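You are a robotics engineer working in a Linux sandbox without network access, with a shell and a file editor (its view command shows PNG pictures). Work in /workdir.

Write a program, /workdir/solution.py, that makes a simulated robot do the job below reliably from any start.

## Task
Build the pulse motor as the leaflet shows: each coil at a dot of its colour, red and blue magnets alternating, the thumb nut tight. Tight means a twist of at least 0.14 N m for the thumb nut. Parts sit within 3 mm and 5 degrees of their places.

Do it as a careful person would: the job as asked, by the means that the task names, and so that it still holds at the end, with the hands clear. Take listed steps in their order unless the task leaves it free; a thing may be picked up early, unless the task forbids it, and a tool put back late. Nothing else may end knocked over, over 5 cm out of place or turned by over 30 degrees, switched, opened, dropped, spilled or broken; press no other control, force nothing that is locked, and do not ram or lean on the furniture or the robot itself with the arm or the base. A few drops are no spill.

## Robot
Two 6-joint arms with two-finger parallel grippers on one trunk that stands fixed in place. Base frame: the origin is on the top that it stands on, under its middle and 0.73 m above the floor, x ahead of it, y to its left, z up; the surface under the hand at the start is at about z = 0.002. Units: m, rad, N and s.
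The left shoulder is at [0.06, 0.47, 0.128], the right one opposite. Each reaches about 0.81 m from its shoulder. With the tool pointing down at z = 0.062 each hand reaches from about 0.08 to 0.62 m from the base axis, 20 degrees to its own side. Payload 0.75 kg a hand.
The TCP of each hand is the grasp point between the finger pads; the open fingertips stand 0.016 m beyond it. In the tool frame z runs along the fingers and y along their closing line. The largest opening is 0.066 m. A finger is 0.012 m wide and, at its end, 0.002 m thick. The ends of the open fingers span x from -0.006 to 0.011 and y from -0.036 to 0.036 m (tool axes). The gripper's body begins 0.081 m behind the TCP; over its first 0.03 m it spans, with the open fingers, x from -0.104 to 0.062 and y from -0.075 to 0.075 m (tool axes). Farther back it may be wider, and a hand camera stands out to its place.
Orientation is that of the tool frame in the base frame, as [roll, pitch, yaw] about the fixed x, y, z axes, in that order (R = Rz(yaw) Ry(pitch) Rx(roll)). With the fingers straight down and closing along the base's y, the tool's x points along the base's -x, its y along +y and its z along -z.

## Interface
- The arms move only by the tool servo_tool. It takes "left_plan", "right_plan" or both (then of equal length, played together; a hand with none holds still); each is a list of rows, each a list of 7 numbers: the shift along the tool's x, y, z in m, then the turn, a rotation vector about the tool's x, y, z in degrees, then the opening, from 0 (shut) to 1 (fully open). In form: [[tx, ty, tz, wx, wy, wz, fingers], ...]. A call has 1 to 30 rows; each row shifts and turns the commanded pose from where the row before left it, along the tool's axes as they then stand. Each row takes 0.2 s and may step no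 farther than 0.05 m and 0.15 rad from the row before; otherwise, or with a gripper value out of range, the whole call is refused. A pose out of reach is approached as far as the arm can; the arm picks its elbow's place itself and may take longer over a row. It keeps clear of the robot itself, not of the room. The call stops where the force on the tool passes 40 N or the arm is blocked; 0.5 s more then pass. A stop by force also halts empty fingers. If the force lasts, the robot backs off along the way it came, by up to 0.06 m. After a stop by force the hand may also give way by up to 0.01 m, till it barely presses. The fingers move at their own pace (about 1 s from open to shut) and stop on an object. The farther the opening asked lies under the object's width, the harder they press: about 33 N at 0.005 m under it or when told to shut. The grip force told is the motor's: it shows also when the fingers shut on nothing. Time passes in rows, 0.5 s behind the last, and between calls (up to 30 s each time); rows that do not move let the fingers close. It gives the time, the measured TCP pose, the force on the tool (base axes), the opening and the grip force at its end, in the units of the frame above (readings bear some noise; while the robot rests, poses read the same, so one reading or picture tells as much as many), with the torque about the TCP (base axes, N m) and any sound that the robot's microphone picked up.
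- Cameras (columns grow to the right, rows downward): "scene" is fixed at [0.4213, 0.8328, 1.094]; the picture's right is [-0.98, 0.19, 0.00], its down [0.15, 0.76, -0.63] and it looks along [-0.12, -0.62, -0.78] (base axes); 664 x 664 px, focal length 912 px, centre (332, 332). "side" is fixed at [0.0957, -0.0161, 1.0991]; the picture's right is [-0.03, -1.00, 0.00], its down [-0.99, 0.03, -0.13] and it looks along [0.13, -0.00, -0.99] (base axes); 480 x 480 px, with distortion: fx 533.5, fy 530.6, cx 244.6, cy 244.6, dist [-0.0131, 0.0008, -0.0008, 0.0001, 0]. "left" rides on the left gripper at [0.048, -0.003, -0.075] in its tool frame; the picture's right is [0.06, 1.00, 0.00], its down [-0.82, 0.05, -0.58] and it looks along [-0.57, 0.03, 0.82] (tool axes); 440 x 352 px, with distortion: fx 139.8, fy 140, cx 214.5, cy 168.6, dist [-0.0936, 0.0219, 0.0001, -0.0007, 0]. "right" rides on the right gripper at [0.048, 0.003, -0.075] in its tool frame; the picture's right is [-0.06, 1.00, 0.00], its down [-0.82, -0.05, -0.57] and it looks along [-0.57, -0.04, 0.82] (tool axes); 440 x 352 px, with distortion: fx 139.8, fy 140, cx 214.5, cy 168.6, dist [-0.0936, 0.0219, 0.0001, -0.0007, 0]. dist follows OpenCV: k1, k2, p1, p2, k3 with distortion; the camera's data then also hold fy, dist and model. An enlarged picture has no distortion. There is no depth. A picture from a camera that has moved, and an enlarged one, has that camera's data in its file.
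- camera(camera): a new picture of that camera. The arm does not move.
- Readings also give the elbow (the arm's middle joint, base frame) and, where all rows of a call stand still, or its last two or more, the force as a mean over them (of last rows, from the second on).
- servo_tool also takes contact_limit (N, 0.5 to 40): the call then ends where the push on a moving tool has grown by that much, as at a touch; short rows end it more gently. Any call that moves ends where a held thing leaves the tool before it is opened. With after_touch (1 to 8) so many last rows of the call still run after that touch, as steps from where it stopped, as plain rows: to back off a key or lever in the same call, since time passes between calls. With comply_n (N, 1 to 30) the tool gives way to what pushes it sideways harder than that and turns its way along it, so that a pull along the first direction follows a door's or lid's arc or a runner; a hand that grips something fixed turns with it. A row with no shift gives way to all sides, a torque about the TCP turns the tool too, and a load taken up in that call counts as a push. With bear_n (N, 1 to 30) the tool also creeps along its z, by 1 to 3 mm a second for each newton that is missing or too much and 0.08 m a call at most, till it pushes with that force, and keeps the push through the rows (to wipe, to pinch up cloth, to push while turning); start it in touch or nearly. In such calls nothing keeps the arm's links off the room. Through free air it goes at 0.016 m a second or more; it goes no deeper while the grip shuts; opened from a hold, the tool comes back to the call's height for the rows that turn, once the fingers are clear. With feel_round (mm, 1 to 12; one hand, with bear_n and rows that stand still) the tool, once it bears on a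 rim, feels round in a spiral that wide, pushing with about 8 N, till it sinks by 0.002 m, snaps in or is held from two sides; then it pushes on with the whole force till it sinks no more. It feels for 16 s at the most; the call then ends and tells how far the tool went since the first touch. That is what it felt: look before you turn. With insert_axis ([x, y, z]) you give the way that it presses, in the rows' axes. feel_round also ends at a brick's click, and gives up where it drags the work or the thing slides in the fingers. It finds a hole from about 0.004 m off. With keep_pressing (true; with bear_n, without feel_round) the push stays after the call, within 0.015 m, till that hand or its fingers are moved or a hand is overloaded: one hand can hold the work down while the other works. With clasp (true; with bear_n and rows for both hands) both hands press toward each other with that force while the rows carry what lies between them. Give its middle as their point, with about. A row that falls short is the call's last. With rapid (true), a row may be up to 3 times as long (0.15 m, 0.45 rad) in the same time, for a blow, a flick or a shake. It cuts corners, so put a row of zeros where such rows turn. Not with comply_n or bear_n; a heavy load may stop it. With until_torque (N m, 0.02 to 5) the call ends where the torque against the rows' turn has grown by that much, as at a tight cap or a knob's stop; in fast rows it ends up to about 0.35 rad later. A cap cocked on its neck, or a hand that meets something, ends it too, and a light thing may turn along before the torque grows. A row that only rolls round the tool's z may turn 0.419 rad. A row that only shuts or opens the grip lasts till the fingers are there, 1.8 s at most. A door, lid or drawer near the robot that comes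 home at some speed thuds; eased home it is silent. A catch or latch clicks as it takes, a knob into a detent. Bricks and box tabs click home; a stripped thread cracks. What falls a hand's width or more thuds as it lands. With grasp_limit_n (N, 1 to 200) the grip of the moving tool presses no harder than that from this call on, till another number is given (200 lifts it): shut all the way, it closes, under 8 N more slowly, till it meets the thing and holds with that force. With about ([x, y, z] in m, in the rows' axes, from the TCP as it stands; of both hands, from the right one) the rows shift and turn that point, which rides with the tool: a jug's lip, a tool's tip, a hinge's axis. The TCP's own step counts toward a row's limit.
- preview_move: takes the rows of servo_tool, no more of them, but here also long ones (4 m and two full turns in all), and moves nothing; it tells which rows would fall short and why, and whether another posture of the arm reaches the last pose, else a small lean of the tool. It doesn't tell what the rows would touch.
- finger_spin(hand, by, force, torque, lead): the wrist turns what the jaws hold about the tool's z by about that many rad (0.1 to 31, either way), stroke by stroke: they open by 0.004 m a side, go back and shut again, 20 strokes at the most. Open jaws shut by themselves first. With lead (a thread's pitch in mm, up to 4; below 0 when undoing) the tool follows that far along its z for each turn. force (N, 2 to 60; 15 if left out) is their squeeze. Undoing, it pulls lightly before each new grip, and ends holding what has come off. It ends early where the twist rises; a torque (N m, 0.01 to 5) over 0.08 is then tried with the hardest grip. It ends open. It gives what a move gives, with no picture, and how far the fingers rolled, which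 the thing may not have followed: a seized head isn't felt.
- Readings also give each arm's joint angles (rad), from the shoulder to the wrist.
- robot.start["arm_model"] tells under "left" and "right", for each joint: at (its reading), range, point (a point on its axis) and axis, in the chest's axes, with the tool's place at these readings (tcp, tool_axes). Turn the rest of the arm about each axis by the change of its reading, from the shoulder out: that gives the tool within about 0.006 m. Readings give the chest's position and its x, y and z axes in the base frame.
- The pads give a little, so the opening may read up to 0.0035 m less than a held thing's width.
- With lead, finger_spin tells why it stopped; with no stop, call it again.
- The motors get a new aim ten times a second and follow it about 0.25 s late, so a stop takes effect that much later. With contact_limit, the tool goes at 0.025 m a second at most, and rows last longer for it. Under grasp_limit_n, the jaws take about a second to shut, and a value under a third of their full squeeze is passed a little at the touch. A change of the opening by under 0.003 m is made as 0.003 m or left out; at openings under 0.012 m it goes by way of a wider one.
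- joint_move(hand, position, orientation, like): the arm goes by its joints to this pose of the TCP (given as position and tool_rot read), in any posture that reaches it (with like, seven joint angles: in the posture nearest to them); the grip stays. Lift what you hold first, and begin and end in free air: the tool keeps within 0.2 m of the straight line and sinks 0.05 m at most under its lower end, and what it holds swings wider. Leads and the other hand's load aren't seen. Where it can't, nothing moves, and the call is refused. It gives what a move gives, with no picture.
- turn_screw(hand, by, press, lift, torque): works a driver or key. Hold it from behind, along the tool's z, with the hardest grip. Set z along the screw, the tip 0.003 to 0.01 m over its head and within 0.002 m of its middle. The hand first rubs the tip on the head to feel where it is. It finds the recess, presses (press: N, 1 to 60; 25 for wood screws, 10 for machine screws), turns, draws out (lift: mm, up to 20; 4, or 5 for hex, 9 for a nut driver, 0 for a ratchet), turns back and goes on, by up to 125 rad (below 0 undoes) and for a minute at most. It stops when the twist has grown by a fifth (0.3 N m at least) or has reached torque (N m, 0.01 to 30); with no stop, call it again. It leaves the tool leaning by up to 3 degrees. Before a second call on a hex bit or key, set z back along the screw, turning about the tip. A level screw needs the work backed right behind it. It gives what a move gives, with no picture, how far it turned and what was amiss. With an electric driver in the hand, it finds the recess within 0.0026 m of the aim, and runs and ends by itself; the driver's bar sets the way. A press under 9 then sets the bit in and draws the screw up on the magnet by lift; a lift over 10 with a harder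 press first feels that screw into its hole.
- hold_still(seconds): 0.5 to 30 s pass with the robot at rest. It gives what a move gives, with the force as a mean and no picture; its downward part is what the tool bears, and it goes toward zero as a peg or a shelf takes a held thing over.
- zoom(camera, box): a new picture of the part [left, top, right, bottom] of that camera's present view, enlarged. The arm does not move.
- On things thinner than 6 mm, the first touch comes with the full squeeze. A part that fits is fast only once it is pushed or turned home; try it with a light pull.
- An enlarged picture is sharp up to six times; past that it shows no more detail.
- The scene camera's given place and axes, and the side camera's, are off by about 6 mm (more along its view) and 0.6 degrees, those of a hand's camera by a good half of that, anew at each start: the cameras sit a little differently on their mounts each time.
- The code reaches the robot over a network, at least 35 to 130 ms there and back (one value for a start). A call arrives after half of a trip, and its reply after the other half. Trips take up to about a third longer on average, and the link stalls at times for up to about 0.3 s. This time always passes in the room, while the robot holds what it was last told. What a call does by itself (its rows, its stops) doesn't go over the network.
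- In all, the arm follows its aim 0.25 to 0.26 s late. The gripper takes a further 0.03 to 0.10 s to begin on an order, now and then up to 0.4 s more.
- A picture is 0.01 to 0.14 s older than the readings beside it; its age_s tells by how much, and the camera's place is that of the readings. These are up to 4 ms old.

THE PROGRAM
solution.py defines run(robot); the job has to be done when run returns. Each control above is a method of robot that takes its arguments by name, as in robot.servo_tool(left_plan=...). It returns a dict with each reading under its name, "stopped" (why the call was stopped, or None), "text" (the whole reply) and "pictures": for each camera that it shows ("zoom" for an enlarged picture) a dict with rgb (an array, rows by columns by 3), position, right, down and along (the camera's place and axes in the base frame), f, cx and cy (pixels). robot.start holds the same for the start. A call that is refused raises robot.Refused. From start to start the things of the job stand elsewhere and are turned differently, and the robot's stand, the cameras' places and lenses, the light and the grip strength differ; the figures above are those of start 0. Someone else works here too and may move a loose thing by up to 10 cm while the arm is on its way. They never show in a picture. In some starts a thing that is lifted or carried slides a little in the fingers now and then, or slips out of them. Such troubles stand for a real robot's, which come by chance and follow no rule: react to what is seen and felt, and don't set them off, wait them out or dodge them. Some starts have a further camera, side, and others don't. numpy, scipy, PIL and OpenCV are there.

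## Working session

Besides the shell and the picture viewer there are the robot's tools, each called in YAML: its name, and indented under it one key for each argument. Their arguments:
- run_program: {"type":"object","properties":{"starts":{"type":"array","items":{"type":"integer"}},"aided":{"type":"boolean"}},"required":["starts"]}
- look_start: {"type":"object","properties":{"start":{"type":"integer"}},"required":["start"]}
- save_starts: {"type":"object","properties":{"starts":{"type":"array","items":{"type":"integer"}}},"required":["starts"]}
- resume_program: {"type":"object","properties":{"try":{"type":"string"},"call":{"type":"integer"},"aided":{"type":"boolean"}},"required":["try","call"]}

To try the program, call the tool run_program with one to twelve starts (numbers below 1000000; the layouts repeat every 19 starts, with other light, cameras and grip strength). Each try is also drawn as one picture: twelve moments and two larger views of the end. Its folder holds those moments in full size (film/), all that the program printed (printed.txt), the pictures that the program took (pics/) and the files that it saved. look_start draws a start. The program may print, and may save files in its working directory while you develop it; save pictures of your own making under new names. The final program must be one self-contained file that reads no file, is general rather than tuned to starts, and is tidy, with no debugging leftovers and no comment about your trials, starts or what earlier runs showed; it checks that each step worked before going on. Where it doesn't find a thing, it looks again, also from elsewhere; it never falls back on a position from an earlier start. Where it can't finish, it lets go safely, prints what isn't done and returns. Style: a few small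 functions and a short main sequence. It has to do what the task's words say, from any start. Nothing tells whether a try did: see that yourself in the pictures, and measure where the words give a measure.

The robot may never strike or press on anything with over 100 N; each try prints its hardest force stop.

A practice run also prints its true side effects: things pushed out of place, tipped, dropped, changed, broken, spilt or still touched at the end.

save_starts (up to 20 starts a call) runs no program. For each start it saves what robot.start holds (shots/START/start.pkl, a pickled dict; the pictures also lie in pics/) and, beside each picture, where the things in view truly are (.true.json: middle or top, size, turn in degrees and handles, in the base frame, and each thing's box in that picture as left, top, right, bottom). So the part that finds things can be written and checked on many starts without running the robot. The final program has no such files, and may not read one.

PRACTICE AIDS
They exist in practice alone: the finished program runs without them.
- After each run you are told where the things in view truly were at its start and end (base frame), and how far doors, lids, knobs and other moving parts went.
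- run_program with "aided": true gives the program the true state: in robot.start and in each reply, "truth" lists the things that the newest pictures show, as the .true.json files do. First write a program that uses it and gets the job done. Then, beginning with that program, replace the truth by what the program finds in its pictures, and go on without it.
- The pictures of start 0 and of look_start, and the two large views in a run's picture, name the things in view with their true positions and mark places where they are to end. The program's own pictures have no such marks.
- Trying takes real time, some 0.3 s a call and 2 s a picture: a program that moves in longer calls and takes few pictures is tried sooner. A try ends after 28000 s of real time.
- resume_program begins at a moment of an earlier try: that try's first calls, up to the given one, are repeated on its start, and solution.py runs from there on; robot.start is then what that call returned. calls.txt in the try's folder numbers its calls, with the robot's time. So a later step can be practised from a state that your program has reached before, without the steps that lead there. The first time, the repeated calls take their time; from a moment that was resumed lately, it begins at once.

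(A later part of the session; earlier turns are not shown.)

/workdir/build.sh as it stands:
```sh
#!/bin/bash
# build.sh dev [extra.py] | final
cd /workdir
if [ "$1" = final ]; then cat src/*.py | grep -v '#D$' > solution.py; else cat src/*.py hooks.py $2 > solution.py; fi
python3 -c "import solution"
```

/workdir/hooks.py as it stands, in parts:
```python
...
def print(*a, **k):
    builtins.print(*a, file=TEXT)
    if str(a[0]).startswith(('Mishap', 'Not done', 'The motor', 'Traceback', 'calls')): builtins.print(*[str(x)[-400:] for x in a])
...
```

```bash
cd /workdir && cat > solution.py <<'E'
def run(robot):
    print({k: v for k, v in robot.start.items() if 'force' in k or 'position' in k})
E
```

```text
(no output)
```

resume_program:
  try: "042_start105"
  call: 434

```text
start 105: the program ran to its end; ended at 721 s after 0 calls; force stops 0; side effects: none; picture: runs/043_start105/film.png
truly, at the start (base frame, m): stator base middle [0.354, 0.008, 0.047], turned -91.0 degrees; yellow stator coil middle [0.21, 0.138, 0.013], turned -25.0 degrees; green stator coil middle [0.335, 0.215, 0.013], turned -40.0 degrees; white stator coil middle [0.392, 0.134, 0.013], turned -61.0 degrees; yellow stator coil middle [0.397, 0.215, 0.013], turned 3.0 degrees; green stator coil middle [0.252, 0.212, 0.013], turned 124.0 degrees; white stator coil middle [0.205, 0.027, 0.013], turned -101.0 degrees; brass spacer middle [0.468, 0.021, 0.015], turned 165.0 degrees; magnet rotor middle [0.372, -0.195, 0.016], turned 169.0 degrees; red magnet plug middle [0.229, -0.258, 0.014], turned 159.0 degrees; blue magnet plug middle [0.105, -0.278, 0.012], turned -53.0 degrees; red magnet plug middle [0.3, -0.305, 0.014], turned 0.0 degrees; blue magnet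 plug middle [0.238, -0.149, 0.014], turned -166.0 degrees; thrust collar middle [0.412, 0.263, 0.007], turned -102.0 degrees; thumb nut middle [0.489, 0.223, 0.011], turned -104.0 degrees; leaflet middle [0.619, 0.01, 0.133], turned -90.0 degrees
truly, at the end (base frame, m): stator base middle [0.351, 0.001, 0.047], turned -86.0 degrees; yellow stator coil middle [0.363, -0.046, 0.029], turned -11.0 degrees; green stator coil middle [0.316, 0.023, 0.029], turned -156.0 degrees; white stator coil middle [0.399, 0.029, 0.029], turned -5.0 degrees; yellow stator coil middle [0.356, 0.05, 0.029], turned 26.0 degrees; green stator coil middle [0.402, -0.02, 0.029], turned -172.0 degrees; white stator coil middle [0.32, -0.025, 0.029], turned -48.0 degrees; brass spacer middle [0.359, 0.002, 0.031], turned 159.0 degrees; magnet rotor middle [0.359, 0.001, 0.058], turned -108.0 degrees; red magnet plug middle [0.405, -0.013, 0.059], turned 11.0 degrees; blue magnet plug middle [0.373, 0.047, 0.059], turned -172.0 degrees; red magnet plug middle [0.314, 0.016, 0.059], turned 80.0 degrees; blue magnet plug middle [0.345, -0.044, 0.059], turned 136.0 degrees; thrust collar middle [0.359, 0.001, 0.077], turned 2.0 degrees; thumb nut middle [0.359, 0.002, 0.098], turned 12.0 degrees; leaflet middle [0.619, 0.01, 0.133], turned -90.0 degrees
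{'left_position': [0.357, 0.0146, 0.1442], 'left_wrist_force': [0.3, -1.0, -1.4], 'left_grasp_force': 0.1, 'right_position': [0.3414, -0.4272, 0.1506], 'right_wrist_force': [0.4, 0.1, -0.6], 'right_grasp_force': 0.1, 'chest position': [0.0, -0.0001, 0.128]}
```

resume_program:
  try: "042_start105"
  call: 443

```text
start 105: the program ran to its end; ended at 742 s after 0 calls; force stops 0; side effects: pm nut is still touched; picture: runs/044_start105/film.png
truly, at the start (base frame, m): stator base middle [0.354, 0.008, 0.047], turned -91.0 degrees; yellow stator coil middle [0.21, 0.138, 0.013], turned -25.0 degrees; green stator coil middle [0.335, 0.215, 0.013], turned -40.0 degrees; white stator coil middle [0.392, 0.134, 0.013], turned -61.0 degrees; yellow stator coil middle [0.397, 0.215, 0.013], turned 3.0 degrees; green stator coil middle [0.252, 0.212, 0.013], turned 124.0 degrees; white stator coil middle [0.205, 0.027, 0.013], turned -101.0 degrees; brass spacer middle [0.468, 0.021, 0.015], turned 165.0 degrees; magnet rotor middle [0.372, -0.195, 0.016], turned 169.0 degrees; red magnet plug middle [0.229, -0.258, 0.014], turned 159.0 degrees; blue magnet plug middle [0.105, -0.278, 0.012], turned -53.0 degrees; red magnet plug middle [0.3, -0.305, 0.014], turned 0.0 degrees; blue magnet plug middle [0.238, -0.149, 0.014], turned -166.0 degrees; thrust collar middle [0.412, 0.263, 0.007], turned -102.0 degrees; thumb nut middle [0.489, 0.223, 0.011], turned -104.0 degrees; leaflet middle [0.619, 0.01, 0.133], turned -90.0 degrees
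truly, at the end (base frame, m): stator base middle [0.35, -0.001, 0.047], turned -84.0 degrees; yellow stator coil middle [0.362, -0.048, 0.029], turned -10.0 degrees; green stator coil middle [0.314, 0.02, 0.029], turned -155.0 degrees; white stator coil middle [0.397, 0.028, 0.029], turned -4.0 degrees; yellow stator coil middle [0.353, 0.048, 0.029], turned 27.0 degrees; green stator coil middle [0.401, -0.021, 0.029], turned -171.0 degrees; white stator coil middle [0.318, -0.028, 0.029], turned -47.0 degrees; brass spacer middle [0.358, 0.0, 0.031], turned 161.0 degrees; magnet rotor middle [0.357, -0.001, 0.058], turned -106.0 degrees; red magnet plug middle [0.403, -0.014, 0.059], turned 12.0 degrees; blue magnet plug middle [0.371, 0.045, 0.059], turned -171.0 degrees; red magnet plug middle [0.311, 0.013, 0.059], turned 81.0 degrees; blue magnet plug middle [0.344, -0.047, 0.059], turned 137.0 degrees; thrust collar middle [0.357, -0.001, 0.077], turned 3.0 degrees; thumb nut middle [0.357, 0.0, 0.098], turned 12.0 degrees; voltmeter middle [0.303, 0.448, 0.014], turned -86.0 degrees
{'left_position': [0.3327, 0.4321, 0.1519], 'left_wrist_force': [2.9, -0.6, -0.3], 'left_grasp_force': 0.1, 'right_position': [0.3542, 0.0036, 0.1131], 'right_wrist_force': [-6.8, -9.7, -7.8], 'right_grasp_force': 33.0, 'chest position': [0.0, -0.0001, 0.128]}
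```

```bash
cd /workdir && cp keep/final_c.py solution.py
```

```text
(no output)
```

```bash
cd /workdir && ls && wc -l src/*.py && cat src/h_main.py
```

```text
ana1.py
ana10.py
ana11.py
ana12.py
ana13.py
ana14.py
ana15.py
ana16.py
ana17.py
ana18.py
ana2.py
ana3.py
ana4.py
ana5.py
ana6.py
ana7.py
ana8.py
ana9.py
bench_fit.py
build.sh
cal5.pkl
cols.pkl
dev.py
ds.pkl
ds.py
ds2.pkl
ds2.py
ed.py
explib.py
hooks.py
ins.py
keep
kin.py
kin5.pkl
lay.py
mkres.py
mont.py
pics
q2.npy
q2.py
runs
rz.py
sh.py
shots
solution.py
src
start0
t_arm.py
t_cal.py
t_false.py
t_fit.py
t_geo.py
t_h.py
t_kin.py
t_kin2.py
t_lie.py
t_plan.py
t_r.py
t_wall.py
t_wedge.py
v
vis0.py
x.py
x_body.py
x_drop.py
x_far.py
x_nut.py
x_press.py
x_res.py
x_tw.py
x_twlib.py
   72 src/a_geom.py
  173 src/b_parts.py
  172 src/c_vision.py
  204 src/d_arm.py
   88 src/e_bench.py
  250 src/f_find.py
  353 src/g_hands.py
   91 src/h_main.py
 1403 total


# ---------------------------------------------------------------- the job

def sits(bench, part, seat):
    """Whether a part is on its seat; the nut may be anywhere along the thread."""
    x, y, z = (part.pose - bench.seat_pose(seat))[:3, 3]
    print('  sits', np.array([x, y, z])) if np.hypot(x, y) < 20 else None  #D
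    return np.hypot(x, y) < 6 and -5 < z < (14 if part.shape is NUT else 4) and tilt(part.pose) < 0.2


def advance(bench):
    """Takes one step toward filling the next seat; gives whether it is filled."""
    seat, arm = bench.to_do[0], next((arm for arm in bench.arms if arm.load), None)
    if arm is None:
        for part in bench.parts(seat.shape):
            if sits(bench, part, seat):
                if seat.shape is NUT:
                    tighten(bench, part, seat)
                bench.tick_off(part)
                save_state(bench, bench.arms[0].robot, 's%d' % len(bench.done))  #D
                return True
        if bench.lacks(seat.shape) and hunt(bench, seat.shape):
            return False
        arm = fetch(bench, seat)
    if arm.load:
        (start_nut if seat.shape is NUT else put)(bench, arm, seat)
    return False


def fetch(bench, seat):
    """Takes a part for the seat, and sets it down again if it needs another hold; gives the arm used."""
    parts = [part for part in bench.parts(seat.shape) if part.on_motor] or bench.parts(seat.shape)
    plan = min([plan_fit(bench, part, part.pose, seat) for part in parts], default=Plan())
    if plan.cost > 7:
        plan = min([plan] + [plan_relay(bench, part, seat) for part in parts])
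    if not plan.arm:
        bench.loose = [thing for thing in bench.loose if thing not in parts]
        raise Trouble(f"no {seat.shape.name} is to be seen where a hand can get at it")
    print(seat.shape.name, 'cost %.1f' % plan.cost, plan.arm.side, 'lean %.0f' % (180 - np.degrees(tilt(plan.held))), None if plan.stop is None else plan.stop[:3, 2:].T.ravel(), 'call', plan.arm.robot.n)  #D
    take(bench, plan)
    if plan.stop is not None:
        set_down(bench, plan.arm, [plan.stop])
    return plan.arm


def recover(bench, let_go):
    """After a mishap: lifts the hands clear and, if asked to let go, sets what they still hold on the table."""
    for arm in bench.out:
        arm.fingers(arm.opening)
        if not holds_on(arm):
            arm.load = None
            arm.fingers(arm.opening or arm.gap + 14)
        arm.move(up(max(0, CRUISE - apply(arm.tool(), arm.body())[:, 2].min())) @ arm.tool(), 12)
        if arm.load and let_go:
            set_down(bench, arm, stops(bench, arm.load))


def persist(bench, step):
    """Repeats a step till it is done, recovering from mishaps on the way; gives whether it got done."""
    mishaps, upset = 0, None
    for _ in range(20):
        try:
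            if upset:
                recover(bench, let_go=mishaps % 3 == 0 or isinstance(upset, BadHold))
            upset = None
            if step(bench):
                return True
        except (Trouble, ValueError, cv2.error) as trouble:
            print(f"Mishap: {trouble}.")
            print('   at call', bench.arms[0].robot.n); bench.arms[0].robot.camera(camera='scene'); save_state(bench, bench.arms[0].robot, 't%d' % bench.arms[0].robot.n)  #D
            mishaps, upset = mishaps + 1, trouble
            if mishaps == 8:
                break
    return False


def withdraw(bench):
    recover(bench, let_go=True)
    bench.park()
    return True


def run(robot):
    bench = Bench(robot)
    going = persist(bench, get_bearings) and persist(bench, draw_near)
    save_state(bench, robot, 's0')  #D
    while going and bench.to_do:
        going = persist(bench, advance)
    persist(bench, withdraw)
    print(f"Not done: {', '.join(seat.shape.name for seat in bench.to_do)}." if bench.to_do else "The motor is built.")
```

```bash
cd /workdir && cat src/g_hands.py
```

```text
# ---------------------------------------------------------------- choosing holds

LEANS = [0, -0.2, 0.2, -0.4, 0.4, -0.6, 0.6, -0.75, 0.75, -0.9, 0.9]


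@dataclass
class Plan:
    """A part's way in one hand: to a stop on the table, or without one to its seat."""
    cost: float = np.inf
    part: Thing = None
    arm: Arm = None
    held: np.ndarray = None
    stop: np.ndarray = None

    def __lt__(self, other):
        return self.cost < other.cost


def hold(shape, lean, tips):
    """The pose of a part in the tool's frame: between the pads, the nut on the axis that the wrist turns about."""
    centre = up(PAD[2]) if shape is NUT else pose(PAD)
    return centre @ about_y(np.pi - lean) @ up(-tips - 6 * abs(np.sin(lean)) - PAD[2] * abs(np.cos(lean)))


def slipped(held, swing, slide=0):
    """A hold after the part has swung between the pads and slid toward their tips."""
    return pose(PAD) @ pose((0, 0, slide), (0, swing, 0)) @ inv(pose(PAD)) @ held


def best_turn(bench, arm, part, T, held, rise):
    """The cost and the pose of a part at T when it is turned about its axis as suits the hand best."""
    options, steepest = [], 0.8 if Thing(part.shape, T).on_motor else 0.2
    for turned in (T @ about_z(angle) for angle in TURNS):
        tool = turned @ inv(held)
        if abs(tool[2, 1]) < steepest and apply(tool, PALM)[:, 2].min() > 10:
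            leeway = min(arm.leeway(tool), arm.leeway(up(rise) @ tool))
            cost = 4 * max(0, 0.2 - leeway) + 8 * (leeway < 0) + 0.05 * abs(arm.inverse(tool) - arm.joints)[5]
            cost += abs(tool[2, 1]) + 1 + tool[2, 2] + 3 * arm.bumps_near(tool)
            options += [(cost, turned, tool)] * int(leeway > -0.1)
    if not options:
        return np.inf, T
    points = hand(part.shape.width(held) + 10, sweep=3)
    room = bench.clearance(np.array([apply(tool, points) for _, _, tool in options]), part)
    cramp = np.where(room > -2.5, 5 / (1 + np.clip(room, 0, 12)) - 8 * np.minimum(room, 0), np.inf)
    costs = [option[0] for option in options] + cramp
    return costs.min(), options[costs.argmin()][1]


def plan_move(bench, part, start, goal, rise, holds):
    """The cheapest plan that brings a part from one pose to another in one of these holds."""
    best = Plan()
    for held in holds:
        for arm in bench.arms:
            cost = 3 * (np.pi - tilt(held)) + 0.1 * (arm not in bench.out)
            for T, height in ((start, 35), (goal, rise)):
                if cost < best.cost:
                    cost += best_turn(bench, arm, part, T, held, height)[0]
            best = min(best, Plan(cost, part, arm, held))
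    return best


def plan_fit(bench, part, start, seat):
    holds = [hold(part.shape, lean, part.shape.grip[1]) for lean in ([0] if part.shape is NUT else LEANS)]
    return plan_move(bench, part, start, bench.seat_pose(seat), seat.mouth + 14, holds)


def plan_stop(bench, part, start, stop):
    """A plan to set a part on the table; where it is hemmed in, it is taken by its upper edge or by its ends."""
    shape = part.shape
    leans = LEANS if tilt(stop) < 1 else [side * lean for lean in (0.7, 0.9, 1.2, 1.57) for side in (1, -1)]
    holds = [hold(shape, lean, min(shape.grip[1], 4)) for lean in leans]
    holds += [held @ shape.flip for held in holds if tilt(stop) > 1]
    plan = plan_move(bench, part, start, stop, 35, holds)
    if plan.cost > 11:
        by_ends = [pose(PAD, (np.pi / 2, 0, 0)) @ pose((0, out * shape.radius, -shape.height / 2)) for out in (0.5, 1)]
        by_edge = [up(min(5, shape.height - 8)) @ held for held in holds]
        plan = min(plan, plan_move(bench, part, start, stop, 35, by_edge + by_ends))
    return replace(plan, stop=stop)


def stops(bench, part):
    """Poses on the table, standing and then lying, with room for the fingers and where both hands reach best."""
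    grid = np.mgrid[120:481:30, -240:241:30, 1:2].reshape(3, -1).T
    grid = grid[bench.clearance(grid[:, None] + (0, 0, 10), part) > part.shape.radius + 22]
    places = tiles_near(np.array([200, 0]), grid)[:30]
    return [pose(place) for place in places] + [part.shape.resting(place, np.pi / 2, heading)
                                                for place in places[::3] for heading in TURNS[::6]]


def plan_relay(bench, part, seat):
    """For a part that no hand can bring to its seat in one go: a plan to stand it, or else lay it, on the table."""
    plans = [Plan()]
    for stop in [stop for stop in stops(bench, part) if tilt(stop) < 1 or tilt(part.pose) > 0.3]:
        lying, upright = tilt(stop) > 1, pose((*Thing(part.shape, stop).middle[:2], 1))
        if sum((tilt(plan.stop) > 1) == lying for plan in plans[1:]) < 4 and min(plans).cost > 12 * lying:
            plan = plan_stop(bench, part, part.pose, stop)
            if plan.arm:
                rest = plan_stop(bench, part, stop, upright) if lying else plan_fit(bench, part, stop, seat)
                plans += [replace(plan, cost=plan.cost + rest.cost + 3 * lying)] if rest.arm else []
    return min(plans)


# ---------------------------------------------------------------- taking and placing parts

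def holds_on(arm):
    return arm.load is not None and arm.gap > arm.load.shape.width(arm.load.pose) - 6


def check_load(arm):
    """Measures how the part lies between the fingers."""
    shape, guess = arm.load.shape, arm.carried().pose
    if not holds_on(arm):
        raise Trouble(f"the {shape.name} is not in the hand")
    view = arm.look(around(guess, min(shape.radius, 22) + 7, -9, shape.height + 4))
    swings = (0, -0.1, 0.1, -0.2, 0.2) if shape is ROTOR else (0, -0.3, 0.3)
    guesses = [arm.tool() @ slipped(arm.load.pose, swing, slide) for slide in (0, -4, 4, 8) for swing in swings]
    T, quality = best_fit(view, shape, guesses, 6, (3, 3, 3, 0.1, 0.1, 0.1))
    if quality < 0.5:
        raise Trouble(f"the {shape.name} does not show in the hand")
    print('  load', twist(inv(pose(PAD)) @ inv(arm.tool()) @ T @ inv(arm.load.pose) @ pose(PAD)) * [1, 1, 1, 57, 57, 57], round(arm.gap, 1))  #D
    arm.load.pose = inv(arm.tool()) @ T


def reach(bench, arm, part, held):
    """Looks at a part from close above and brings the open fingers down beside it; gives the tool's pose there."""
    held = held @ inv(best_turn(bench, arm, part, part.pose, held, 35)[1]) @ part.pose
    width = part.shape.width(held)
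    room = bench.clearance(apply(part.pose @ inv(held), hand(width + 10)), part)
    arm.opening = width + float(np.clip(10 + 2 * room, 6, 12))
    bench.travel(arm, up(38 - part.shape.grip[1]) @ part.pose @ inv(held))
    bench.loose.remove(part)
    T = measure(arm, part.shape, heights(part.pose), 9, past=bench.motor)
    if T is None or tilt(inv(part.pose) @ T) > 0.35:
        raise Trouble(f"the {part.shape.name} is not where it was")
    print('  seen', twist(inv(part.pose) @ T) * [1, 1, 1, 57, 57, 57], T[:3, 3])  #D
    part.pose = steadied(T, 0.04)
    grasp = part.pose @ inv(held)
    grasp = up(max(0, part.low + 2 - apply(grasp, hand(arm.opening))[:, 2].min())) @ grasp
    arm.move(up(1.5) @ grasp, 8)
    if arm.settle(PAD, apply(grasp, PAD)) > 4:
        raise Trouble(f"the fingers do not get down beside the {part.shape.name}")
    print('  at', apply(inv(grasp) @ arm.tool(), PAD) - PAD)  #D
    return grasp


def height_over(arm, goal):
    return (arm.carried().pose - goal)[2, 3]


def sink(arm, goal, height):
    """Eases the held part down over the goal, pressing lightly at most; gives whether it got below that height."""
    behind = 0
    while height_over(arm, goal) > height and behind < (15 if arm.push < 10 else 6):
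        before = height_over(arm, goal)
        arm.nudge(arm.load.pose[:3, 3], goal[:3, 3] + (0, 0, before - 3))
        behind = max(0, behind + 2.4 - (before - height_over(arm, goal)))
        print('   sink', apply(arm.tool(), arm.load.pose[:3, 3]) - goal[:3, 3], arm.reply[arm.side + '_wrist_force'])  #D
    return height_over(arm, goal) <= height


def release(bench, arm, part, room):
    """Opens the hand by that much, draws it up and notes where the part then is."""
    grasp, arm.load = arm.tool(), None
    arm.fingers(part.shape.width(inv(grasp) @ part.pose) + room)
    arm.move(up(35) @ grasp, 12)
    T = measure(arm, part.shape, heights(part.pose), 6)
    if T is None:
        raise Trouble(f"the {part.shape.name} has not stayed where it was put")
    print('  placed', twist(inv(part.pose) @ T) * [1, 1, 1, 57, 57, 57], 'tilt %.1f' % np.degrees(tilt(T)))  #D
    part.pose = steadied(T, 0.04)
    bench.loose.append(part)


def lower(bench, arm, goal):
    """Stands the held part down at a pose just below it."""
    arm.move(up(3) @ goal @ inv(arm.load.pose), 6)
    sink(arm, goal, -4)
    release(bench, arm, arm.carried(), 14)


def take(bench, plan):
    """Grasps a part and lifts it a little; puts it back if it slides too far in the fingers."""
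    arm, part, grasp = plan.arm, plan.part, reach(bench, plan.arm, plan.part, plan.held)
    arm.fingers(0)
    if arm.gap > part.shape.width(plan.held) + 1.5:
        arm.fingers(arm.gap + 6)
        raise Trouble(f"the fingers have caught something besides the {part.shape.name}")
    arm.load = Thing(part.shape, inv(grasp) @ part.pose)
    arm.move(up(15) @ grasp, 8)
    check_load(arm)
    if norm(apply(grasp, arm.load.middle) - part.middle) > 6:
        lower(bench, arm, part.pose)
        raise Trouble(f"the {part.shape.name} slid in the fingers")


def set_down(bench, arm, places):
    """Sets the held part on the table in the handiest of these poses, askew if its hold allows no better."""
    part, options = arm.load, []
    for held in [slipped(part.pose, swing) for swing in (0, 0.1, -0.1, 0.25, -0.25)] + [hold(part.shape, 0, 4)]:
        for T in places:
            cost, goal = best_turn(bench, arm, part, T, held, 25)
            options.append((cost + 5 * tilt(T) + 25 * tilt(inv(held) @ part.pose), goal @ inv(held)))
    cost, tool = min(options, key=lambda option: option[0])
    if cost == np.inf:
        raise BadHold(f"the {part.shape.name} cannot be set down there")
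    goal = up(1 - apply(tool, arm.body())[:, 2].min()) @ tool @ part.pose
    bench.travel(arm, up(25) @ goal @ inv(part.pose))
    with suppress(Trouble):
        check_load(arm)
    lower(bench, arm, goal)


def present(bench, arm, seat):
    """Holds the part just over the mouth of its seat; gives the pose in which it is to end."""
    sight(bench, arm)
    host, height = bench.motor[-1], seat.mouth + 14
    cost, goal = best_turn(bench, arm, arm.load, bench.seat_pose(seat), arm.load.pose, height)
    if cost == np.inf:
        raise BadHold(f"the {seat.shape.name} cannot get to its seat in this hold")
    bench.travel(arm, up(height) @ goal @ inv(arm.load.pose))
    if seat.shape is NUT:
        back = -STROKE - arm.wound()
        arm.roll(back)
        goal = goal @ about_z(-back)
    T = measure(arm, host.shape, [host.pose], 4, least=0.35)
    print('  again', None if T is None else twist(inv(host.pose) @ T) * [1, 1, 1, 57, 57, 57], None if T is None else apply(T, seat.place) - goal[:3, 3])  #D
    if T is None or norm((apply(T, seat.place) - goal[:3, 3])[:2]) > 4:
        raise Trouble(f"the {host.shape.name} has moved")
    goal[:3, 3] = apply(up(-seat.mouth) @ T @ up(seat.mouth), seat.place)
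    check_load(arm)
    arm.move(up(seat.mouth + 3) @ goal @ inv(arm.load.pose), 3)
    return goal


def put(bench, arm, seat):
    """Slides the held part home and lets go of it."""
    goal = present(bench, arm, seat)
    if not sink(arm, goal, seat.mouth - 5):
        raise Trouble(f"the {seat.shape.name} does not slide on")
    arm.move(up(-2) @ goal @ inv(arm.load.pose), 6)
    if not sink(arm, goal, 1.5) and height_over(arm, goal) > 4:
        raise Trouble(f"the {seat.shape.name} does not go home")
    release(bench, arm, arm.carried(), 10 if any(seat.place[:2]) else 18)


def slide_base(bench, shift):
    """Takes the bare base by its shaft, where the spacer is to go, and slides it over the table."""
    grip = Thing(SPACER, bench.seat_pose(SEATS[0]))
    plan = plan_fit(bench, grip, grip.pose, SEATS[0])
    if not plan.arm:
        raise Trouble("no hand can get at the base")
    arm, grasp = plan.arm, best_turn(bench, plan.arm, grip, grip.pose, plan.held, 80)[1] @ inv(plan.held)
    arm.opening = 28
    bench.travel(arm, up(80) @ grasp)
    arm.move(grasp, 10)
    arm.fingers(0)
    arm.move(pose(shift) @ grasp, 3)
    print('  slid', shift, arm.tool()[:3, 3] - grasp[:3, 3], arm.reply[arm.side + '_wrist_force'], arm.gap)  #D
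    arm.move(arm.tool())
    arm.fingers(28)
    arm.move(up(80) @ arm.tool(), 12)
    sight(bench, arm)


def draw_near(bench):
    """Sees to it that a hand can stand upright over the shaft, as the nut needs; gives whether that is settled."""
    base = bench.motor[0]

    def leeway(shift):
        return max(arm.leeway(down(base.pose[:3, 3] + shift + (0, 0, SHAFT_TOP + 35))) for arm in bench.arms)

    if leeway(0) < 0.03:
        sight(bench, bench.nearest_arm(base.middle))
        rim = apply(base.pose, at([*78 * circle(48), *1.12 * np.array(TERMINALS)], (8,)))
        for shift in sorted(np.mgrid[-80:1:5, -80:81:5, 0:1].reshape(3, -1).T, key=norm):
            swept = np.vstack([rim + share * shift for share in np.linspace(0.3, 1, 5)])
            if leeway(shift) > 0.22 and bench.clearance(swept, base) > 3:
                slide_base(bench, shift)
                return leeway(0) > 0.03
    return True


# ---------------------------------------------------------------- the thumb nut

STROKE = 2.85                              # half a stroke of the wrist
SNUG, TIGHT, WELL_TIGHT = 0.08, 0.2, 0.23  # twists in N m, with a margin for the friction in the wrist


def start_nut(bench, arm, seat):
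    """Sets the held nut on the shaft, gives it a first turn and lets go of it."""
    if tilt(arm.load.pose) < np.pi - 0.15:
        raise BadHold("the thumb nut lies askew in the fingers")
    goal = present(bench, arm, seat)
    arm.settle(arm.load.pose[:3, 3], apply(goal, (0, 0, seat.mouth + 3)))
    if not sink(arm, goal, seat.mouth - 0.5) and height_over(arm, goal) > seat.mouth + 3:
        raise Trouble("the thumb nut does not get down to the thread")
    nut, arm.load = arm.carried(), None
    arm.roll(2 * STROKE, 0.2, until_torque=SNUG)
    arm.move(arm.tool())
    release(bench, arm, nut, 14)


def regrip(arm, nut, held):
    """Winds the open hand back and shuts it on the nut; gives the torque that the wrist's own friction showed."""
    arm.fingers(NUT.grip[0] + 14)
    arm.roll(-STROKE - 0.05 - arm.wound())
    nut.pose = measure(arm, NUT, heights(level(nut.pose)), 6)
    if nut.pose is None:
        raise Trouble("the thumb nut is not where it was")
    grasp = level(arm.tool() @ held)
    grasp[:3, 3] = nut.pose[:3, 3]
    arm.move(grasp @ inv(held))
    arm.settle(held[:3, 3], nut.pose[:3, 3], 0.7)
    print('  grip off', apply(inv(arm.tool()), nut.pose[:3, 3]) - held[:3, 3], [(t['centre'][:2], t.get('turn_deg', t.get('yaw'))) for t in arm.robot.__dict__.get('truth', []) if t['name'] == 'stator base'])  #D
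    arm.roll(0.05)
    friction = arm.torque
    arm.fingers(0)
    arm.nudge(PAD, apply(up(-4) @ arm.tool(), PAD))  # else the thread would lift the base
    return friction


def wrench(arm, friction):
    """Twists the held nut on in small steps till it is well tight or the fingers slip; gives the twist reached."""
    readings, reached = [friction], 0
    while reached < WELL_TIGHT and len(readings) < 18:
        arm.roll(0.03)
        readings.append(arm.torque)
        reached = max(reached, np.mean(readings[-2:]) - friction)
    print('  twist', np.array(readings[1:]) - friction, 'gap %.1f' % arm.gap)  #D
    print(f"The thumb nut has taken a twist of {reached:.2f} N m.")
    return reached


def tighten(bench, nut, seat):
    """Runs the nut down in strokes, then twists it tight from behind the pads, where the fingers slip least."""
    plan, frictions, snug, tips = plan_fit(bench, nut, level(nut.pose), seat), [], False, -6.5
    if not plan.arm:
        raise Trouble("no hand can get at the thumb nut")
    arm = plan.arm
    reach(bench, arm, nut, plan.held)
    for _ in range(14):
        frictions.append(regrip(arm, nut, hold(NUT, 0, tips) if snug else plan.held))
        height, on_hub = (nut.pose - bench.seat_pose(seat))[2, 3], arm.gap > NUT.grip[0]
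        print('  nut', apply(inv(bench.seat_pose(seat)), nut.pose[:3, 3]), 'tilt %.1f' % np.degrees(tilt(nut.pose)), 'friction', frictions[-1], 'gap %.1f' % arm.gap, arm.reply[arm.side + '_grasp_force'], 'in tool', apply(inv(arm.tool()), nut.pose[:3, 3]), 'call', arm.robot.n)  #D
        if snug:
            if not on_hub and height < 4 and wrench(arm, np.mean(frictions)) > TIGHT:
                return release(bench, arm, nut, 14)
            tips += 2 if on_hub else -1
        if not on_hub:
            snug = not arm.roll(STROKE - arm.wound(), 0.4 if height > 4.5 else 0.1, until_torque=SNUG)
    raise Trouble("the thumb nut does not get tight")
```

```bash
cd /workdir && cat src/d_arm.py src/e_bench.py
```

```text
# ---------------------------------------------------------------- one arm

JOINTS, FINE_JOINTS, FULL_OPENING = [0, 1, 3, 4, 5, 6], [1, 2, 3], 66
PAD = (2.5, 0, 8)
FINGER = np.array([(-81, 28, 6, 42), (-46, 28, 4, 38), (-34, 21, 3, 21), (16, 6, 0, 3)])  # z, half width, y from, to
PALM = np.vstack([np.mgrid[-35:36:14, -75:76:15, -111:-80:30].reshape(3, -1).T,
                  np.mgrid[-110:-49:20, -22:23:22, -130:-84:45].reshape(3, -1).T,
                  np.mgrid[38:63:8, -12:13:8, -64:-63].reshape(3, -1).T, around(up(0), 45, -240, -160)])


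def finger(opening, side, sweep=0):
    """Points all over one finger, and what it sweeps as it shuts that far, in the tool's frame."""
    def spaced(low, high):
        return np.linspace(low, high, 2 + int((high - low) / 6))

    layers = np.transpose([np.interp(np.arange(16, -81, -7), FINGER[:, 0], column) for column in FINGER.T])
    return np.array([(PAD[0] + x, side * (opening / 2 + y), z) for z, half, inner, outer in layers
                     for x in spaced(-half, half) for y in spaced(inner - sweep, outer)])


def hand(opening, sweep=0):
    return np.vstack([PALM, finger(opening, 1, sweep), finger(opening, -1, sweep)])


class Arm:
    """An arm with its camera. Its poses are the true ones: the joints' zero offsets are allowed for."""

    def __init__(self, robot, side):
        self.robot, self.side, self.sign = robot, side, 1 if side == "left" else -1
        model, self.lens = robot.start["arm_model"][side], robot.start["pictures"][side]
        shoulder, elbow, wrist = 1000 * np.array(model["point"])[[1, 3, 5]]
        self.shoulder = shoulder + 1000 * np.array(robot.start["chest position"])
        self.lengths = norm([elbow - shoulder, wrist - elbow, 1000 * np.array(model["tcp"]) - wrist], axis=1)
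        self.crook = model["at"][3] - np.arccos((elbow - shoulder) @ (wrist - elbow) / self.lengths[:2].prod())
        self.mirror = np.array([-self.sign, 1, 1, -self.sign, 1, -self.sign])
        self.low, self.high = np.array(model["range"])[JOINTS].T + [[0.1], [-0.1]]
        self.low[[1, 2, 4]] = -0.32, self.crook + 0.35, 0.3
        self.offsets, self.way, self.greys = np.zeros(6), np.ones(6), [np.ones(3)]
        self.opening, self.aim, self.load, self.bumps = FULL_OPENING, None, None, []
        self.read(robot.start)
        axes = Rotation.from_matrix(np.transpose([self.lens[key] for key in ("right", "down", "along")]))
        self.mount = inv(self.tool()) @ pose(1000 * np.array(self.lens["position"]), axes.as_rotvec())
        self.drawn_mount = self.mount

    def call(self, control, **arguments):
        try:
            return getattr(self.robot, control)(**arguments)
        except self.robot.Refused as refusal:
            self.aim = None
            raise Trouble(f"{control} was refused: {refusal}") from refusal

    def read(self, reply):
        self.reply = reply
        self.joints = np.array(reply[self.side + "_joint angles"])[JOINTS]
        self.gap = 1000 * reply[self.side + "_finger_gap"]
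        self.push, self.torque = reply[self.side + "_wrist_force"][2], reply[self.side + "_moment"][2]

    def forward(self, joints):
        a, (upper, fore, last) = joints * self.mirror, self.lengths
        return (pose(self.shoulder) @ about_z(a[0]) @ about_y(a[1] + self.crook) @ up(upper)
                @ about_y(a[2] - self.crook) @ up(fore) @ about_z(a[3]) @ about_y(a[4]) @ about_z(a[5]) @ up(last))

    def inverse(self, T):
        """The joint readings at which the tool is at T; beyond reach, those of the stretched arm."""
        upper, fore, last = self.lengths
        x, y, z = T[:3, 3] - last * T[:3, 2] - self.shoulder
        bend = np.arccos(np.clip((x * x + y * y + z * z - upper ** 2 - fore ** 2) / (2 * upper * fore), -1, 0.95))
        lean = np.arctan2(np.hypot(x, y), z) - np.arctan2(fore * np.sin(bend), upper + fore * np.cos(bend))
        W = about_y(-lean - bend) @ about_z(-np.arctan2(y, x)) @ T
        return self.mirror * [np.arctan2(y, x), lean - self.crook, bend + self.crook, np.arctan2(W[1, 2], W[0, 2]),
                              tilt(W), np.arctan2(W[2, 1], -W[2, 0])] - self.offsets

    def tool(self, joints=None):
        return self.forward((self.joints if joints is None else joints) + self.offsets)

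    def leeway(self, T):
        """How far from its limit the tightest joint is with the tool at T; less still beyond the arm's reach."""
        joints, (upper, fore, last) = self.inverse(T), self.lengths
        beyond = norm(T[:3, 3] - last * T[:3, 2] - self.shoulder) - 0.987 * (upper + fore)
        return min(*(joints - self.low), *(self.high - joints)) - max(0, beyond) / 100

    def bumps_near(self, T):
        """How often the arm has been stopped with the tool at about that pose."""
        return sum(norm(twist(inv(bump) @ T) / (80, 80, 200, 0.8, 0.8, 0.8)) < 1 for bump in self.bumps)

    def lag(self, joints):
        """How far friction and weight leave each joint from its aim, by the way it last turned."""
        stretch = norm((self.tool(joints)[:3, 3] - self.shoulder)[:2])
        return np.where(self.way > 0, [-5, 5, 1.5, -4, -3, -9], [5, 0.07 * stretch, 16, 3, 2, 7]) / 1000

    def reset_aim(self):
        """Makes the commanded pose known, by an absolute move to where the arm is."""
        aim = self.forward(self.joints - self.lag(self.joints))
        self.read(self.call("joint_move", hand=self.side, position=(aim[:3, 3] / 1000).tolist(),
                            orientation=Rotation.from_matrix(aim[:3, :3]).as_euler("xyz").tolist(),
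                            like=self.reply[self.side + "_joint angles"]))
        self.aim = aim

    def play(self, path):
        """Runs through a list of joint readings, one a row."""
        if self.aim is None:
            self.reset_aim()
        rows = []
        for before, joints in zip([self.joints] + path, path):
            self.way = np.where(abs(joints - before) > 0.001, np.sign(joints - before), self.way)
            rows += self.rows(self.forward(joints - self.lag(joints)))
        self.send(rows)

    def rows(self, aim):
        """The rows, mostly one, that take the commanded pose on to a new aim."""
        shift, turn = np.split(twist(inv(self.aim) @ aim), 2)
        self.aim, count = aim, 1 + int(max(norm(shift) / 48, norm(turn) / 0.145))
        return [np.r_[apply(pose(turn=-turn * i / count), shift) / 1000 / count, np.degrees(turn) / count,
                      self.opening / FULL_OPENING].tolist() for i in range(count)]

    def send(self, rows, **options):
        """Plays rows; gives False if they ended at a twist that was asked for."""
        for first in range(0, len(rows), 30):
            self.read(self.call("servo_tool", **{self.side + "_plan": rows[first:first + 30]}, **options))
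            if self.reply["stopped"] or "out of reach" in self.reply["text"]:
                self.aim = None
                if "torque grew" in self.reply["text"]:
                    return False
                self.bumps.append(self.tool())
                raise Trouble(f"the {self.side} arm stopped: {self.reply['stopped'] or 'out of reach'}")
        return True

    def line(self, corners, step=35):
        """Joint readings along straight ways from pose to pose, as near as the joints' limits allow."""
        path = [self.joints]
        for goal in corners:
            first, last = path[-1], np.clip(self.inverse(goal), self.low, self.high)
            start, goal = self.tool(first), self.tool(last)
            count = int(0.98 + max(norm(goal[:3, 3] - start[:3, 3]) / step, abs(last - first).max() / 0.13))
            for share in np.linspace(0, 1, count + 1)[1:]:
                between = first + share * (last - first)
                T = self.tool(between)
                T[:3, 3] = start[:3, 3] + share * (goal[:3, 3] - start[:3, 3])
                joints = between + (self.inverse(T) - between + np.pi) % (2 * np.pi) - np.pi
                path.append(np.clip(joints, self.low, self.high))
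            path += [last] * (count > 0)
        return path[1:] or path

    def move(self, goal, step=35):
        self.play(self.line([goal], step))

    def nudge(self, point, goal):
        """Shifts a point of the tool to a nearby goal, by the three joints that move most finely."""
        here = apply(self.tool(), point)
        slopes = [apply(self.tool(self.joints + 1e-4 * e), point) - here for e in np.eye(6)[FINE_JOINTS]]
        change, lag = np.zeros(6), self.lag(self.joints)
        change[FINE_JOINTS] = 1e-4 * np.linalg.solve(np.transpose(slopes), goal - here)
        self.way = np.where(abs(change) > 0.0015, np.sign(change), self.way)
        change = 0.8 * change * (change * self.way > 0) + 0.75 * (lag - self.lag(self.joints))
        self.send(self.rows(self.forward(self.inverse(self.aim) + self.offsets + change)))

    def settle(self, point, goal, within=1.2):
        """Nudges till a point of the tool rests that near the goal; gives how far off it ends."""
        for _ in range(10):
            miss = apply(self.tool(), point) - goal
            height_suits = -1.3 < miss[2] < (1.3 if self.push < 7 else np.inf)
            if norm(miss[:2]) < within and height_suits:
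                break
            self.nudge(point, goal + (0, 0, miss[2] * height_suits))
        return norm(apply(self.tool(), point) - goal)

    def wound(self):
        """How far the wrist is turned about the tool's z from its middle."""
        return self.joints[5] * self.mirror[5]

    def roll(self, angle, step=0.4, **options):
        """Turns the wrist alone, then rests; gives False if a twist that was asked for ended it."""
        count, opening = 1 + int(abs(angle) / step), self.opening / FULL_OPENING
        self.aim = None if self.aim is None else self.aim @ about_z(angle)
        self.way[5] = np.sign(angle * self.mirror[5])
        return self.send([[0, 0, 0, 0, 0, float(np.degrees(angle) / count), opening]] * count
                         + [[0, 0, 0, 0, 0, 0, opening]] * 3, **options)

    def fingers(self, opening):
        self.opening = min(opening, FULL_OPENING)
        self.send([[0, 0, 0, 0, 0, 0, self.opening / FULL_OPENING]])

    def carried(self):
        return Thing(self.load.shape, self.tool() @ self.load.pose)

    def body(self):
        """Points all over the hand and what it holds, in the tool's frame."""
        return np.vstack([hand(self.gap), self.load.hull]) if self.load else hand(self.gap)

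    def look(self, points, past=()):
        """An enlarged picture of the points from the hand's camera, past the fingers and what else stands over them."""
        camera, (k1, k2) = self.tool() @ self.mount, self.lens.get("dist", (0, 0))[:2]
        local, size = apply(inv(camera), points), np.array(self.lens["rgb"].shape[1::-1])
        flat = np.clip(local[:, :2] / np.maximum(local[:, 2:], 1), -1.8, 1.8)
        square = (flat ** 2).sum(1, keepdims=True)
        uv = self.lens["f"] * flat * (1 + k1 * square + k2 * square ** 2) + (self.lens["cx"], self.lens["cy"])
        low = np.clip(uv.min(0), 0, size - 30)
        box = np.r_[low, np.clip(uv.max(0), low + 30, size)].round().astype(int).tolist()
        screens = [apply(self.tool(), dots[dots[:, 2] > -60]) for dots in (finger(self.gap, 1), finger(self.gap, -1))]
        screens += [drum for thing in past for drum in thing.drums_over(np.mean(points, axis=0)[2])]
        picture = self.call("zoom", camera=self.side, box=box)["pictures"]["zoom"]
        return View(picture, camera, screens, np.median(self.greys, axis=0))


# ---------------------------------------------------------------- the bench: what stands where, and ways across it

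CRUISE = 120
NEAR_CORNER = (575, -590, 0)  # the hands keep this side of it till the leaflet shows how deep the bench is
TURNS = np.arange(36) * np.pi / 18


def down(place, heading=0.0, lean=0.0):
    """A tool pose with the fingers down; a lean below 0 points them along the heading."""
    return pose(place) @ about_z(heading) @ about_y(np.pi + lean)


class Bench:
    def __init__(self, robot):
        self.arms = [Arm(robot, side) for side in ("left", "right")]
        self.out = list(self.arms)
        self.stands, self.walls = Thing(STANDS, pose()), Thing(WALLS, pose(NEAR_CORNER))
        self.leaflets, self.loose, self.motor = [], [], []
        self.to_do, self.done = list(SEATS), []
        self.asides = cycle([(0, 0, 0), (35, 20, 0), (-35, 20, 0), (0, -40, 0)])

    def seat_pose(self, seat):
        return level(self.motor[-1].pose @ pose(seat.place))

    def parts(self, shape):
        return [thing for thing in self.loose if thing.shape is shape]

    def lacks(self, shape):
        return len(self.parts(shape)) < sum(seat.shape is shape for seat in self.to_do)

    def known(self, shape):
        """The places of known things that could be taken for a lost part of that shape."""
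        fitted = [Thing(shape, host.pose @ pose(seat.place)) for host, seat in self.done if seat.shape is shape]
        terminals = [place for base in self.motor[:1] for place in apply(base.pose, at(TERMINALS, (15,)))]
        return [thing.middle for thing in self.loose + fitted] + terminals

    def tick_off(self, part):
        """Counts a part that sits on the next seat as a piece of the motor from now on."""
        seat, host = self.to_do.pop(0), self.motor[-1]
        self.loose.remove(part)
        self.done.append((host, seat))
        if part.shape is ROTOR:
            self.motor.append(Thing(ROTOR.joined(SHAFT_END, (0, 0, 28)), part.pose))
        else:
            host.shape = host.shape.joined(part.shape, seat.place)

    def clearance(self, points, skip=None):
        """For each set of points, how near it comes to a thing."""
        things = [self.stands, self.walls, *self.leaflets, *self.loose, *self.motor]
        return np.min([thing.distance(points).min(-1) for thing in things if thing is not skip], axis=0)

    def park(self, but=None):
        for arm in [arm for arm in self.out if arm is not but]:
            self.cross(arm, down((340, 430 * arm.sign, 150)))
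        self.out = [but] if but else []

    def travel(self, arm, goal):
        self.park(but=arm)
        self.cross(arm, goal)

    def cross(self, arm, goal):
        """Goes up, across and down, drawing in toward the arm's own side where the straight way is not clear."""
        body, home, ways = arm.body(), np.array([270, 230 * arm.sign]), []
        ends = [up(max(0, CRUISE - apply(T, body)[:, 2].min())) @ T for T in (arm.tool(), goal)]
        for share in (0, 0.3, 0.6, 1):
            drawn = [pose((*share * (home - T[:2, 3]), 0)) @ T for T in ends if share]
            path = arm.line([ends[0], *drawn, ends[1], goal])
            points = np.array([apply(arm.tool(joints), body) for joints in path])
            high = points[..., 2].min(1) > CRUISE - 30
            ways.append((min(self.clearance(points[high]), default=np.inf), path))
            if ways[-1][0] > 12:
                break
        arm.play(max(ways, key=lambda way: way[0])[1])

    def overlook(self, arm, spot, distance, axis=(0, 0, 1)):
        """Brings the hand's camera to where it sees a spot past the fingers, as nearly along the axis as it can."""
        poses = [down(spot, heading, lean) @ pose((distance / 13 - 48, 0, 75 - distance))
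                 for lean in (0, -0.25, -0.5, 0.5) for heading in TURNS[::2]]
        room = self.clearance(np.array([apply(T, arm.body()) for T in poses]))
        costs = [np.arccos(0.9999 * abs(T[:3, 2] @ axis)) + 0.1 * abs(arm.inverse(T) - arm.joints)[5]
                 + 5 * max(0, 0.05 - arm.leeway(T)) + max(0, 20 - gap) + arm.bumps_near(T)
                 for T, gap in zip(poses, room)]
        self.travel(arm, poses[np.argmin(costs)])

    def nearest_arm(self, spot):
        return min(self.arms, key=lambda arm: norm(arm.shoulder[:2] - spot[:2]))
```

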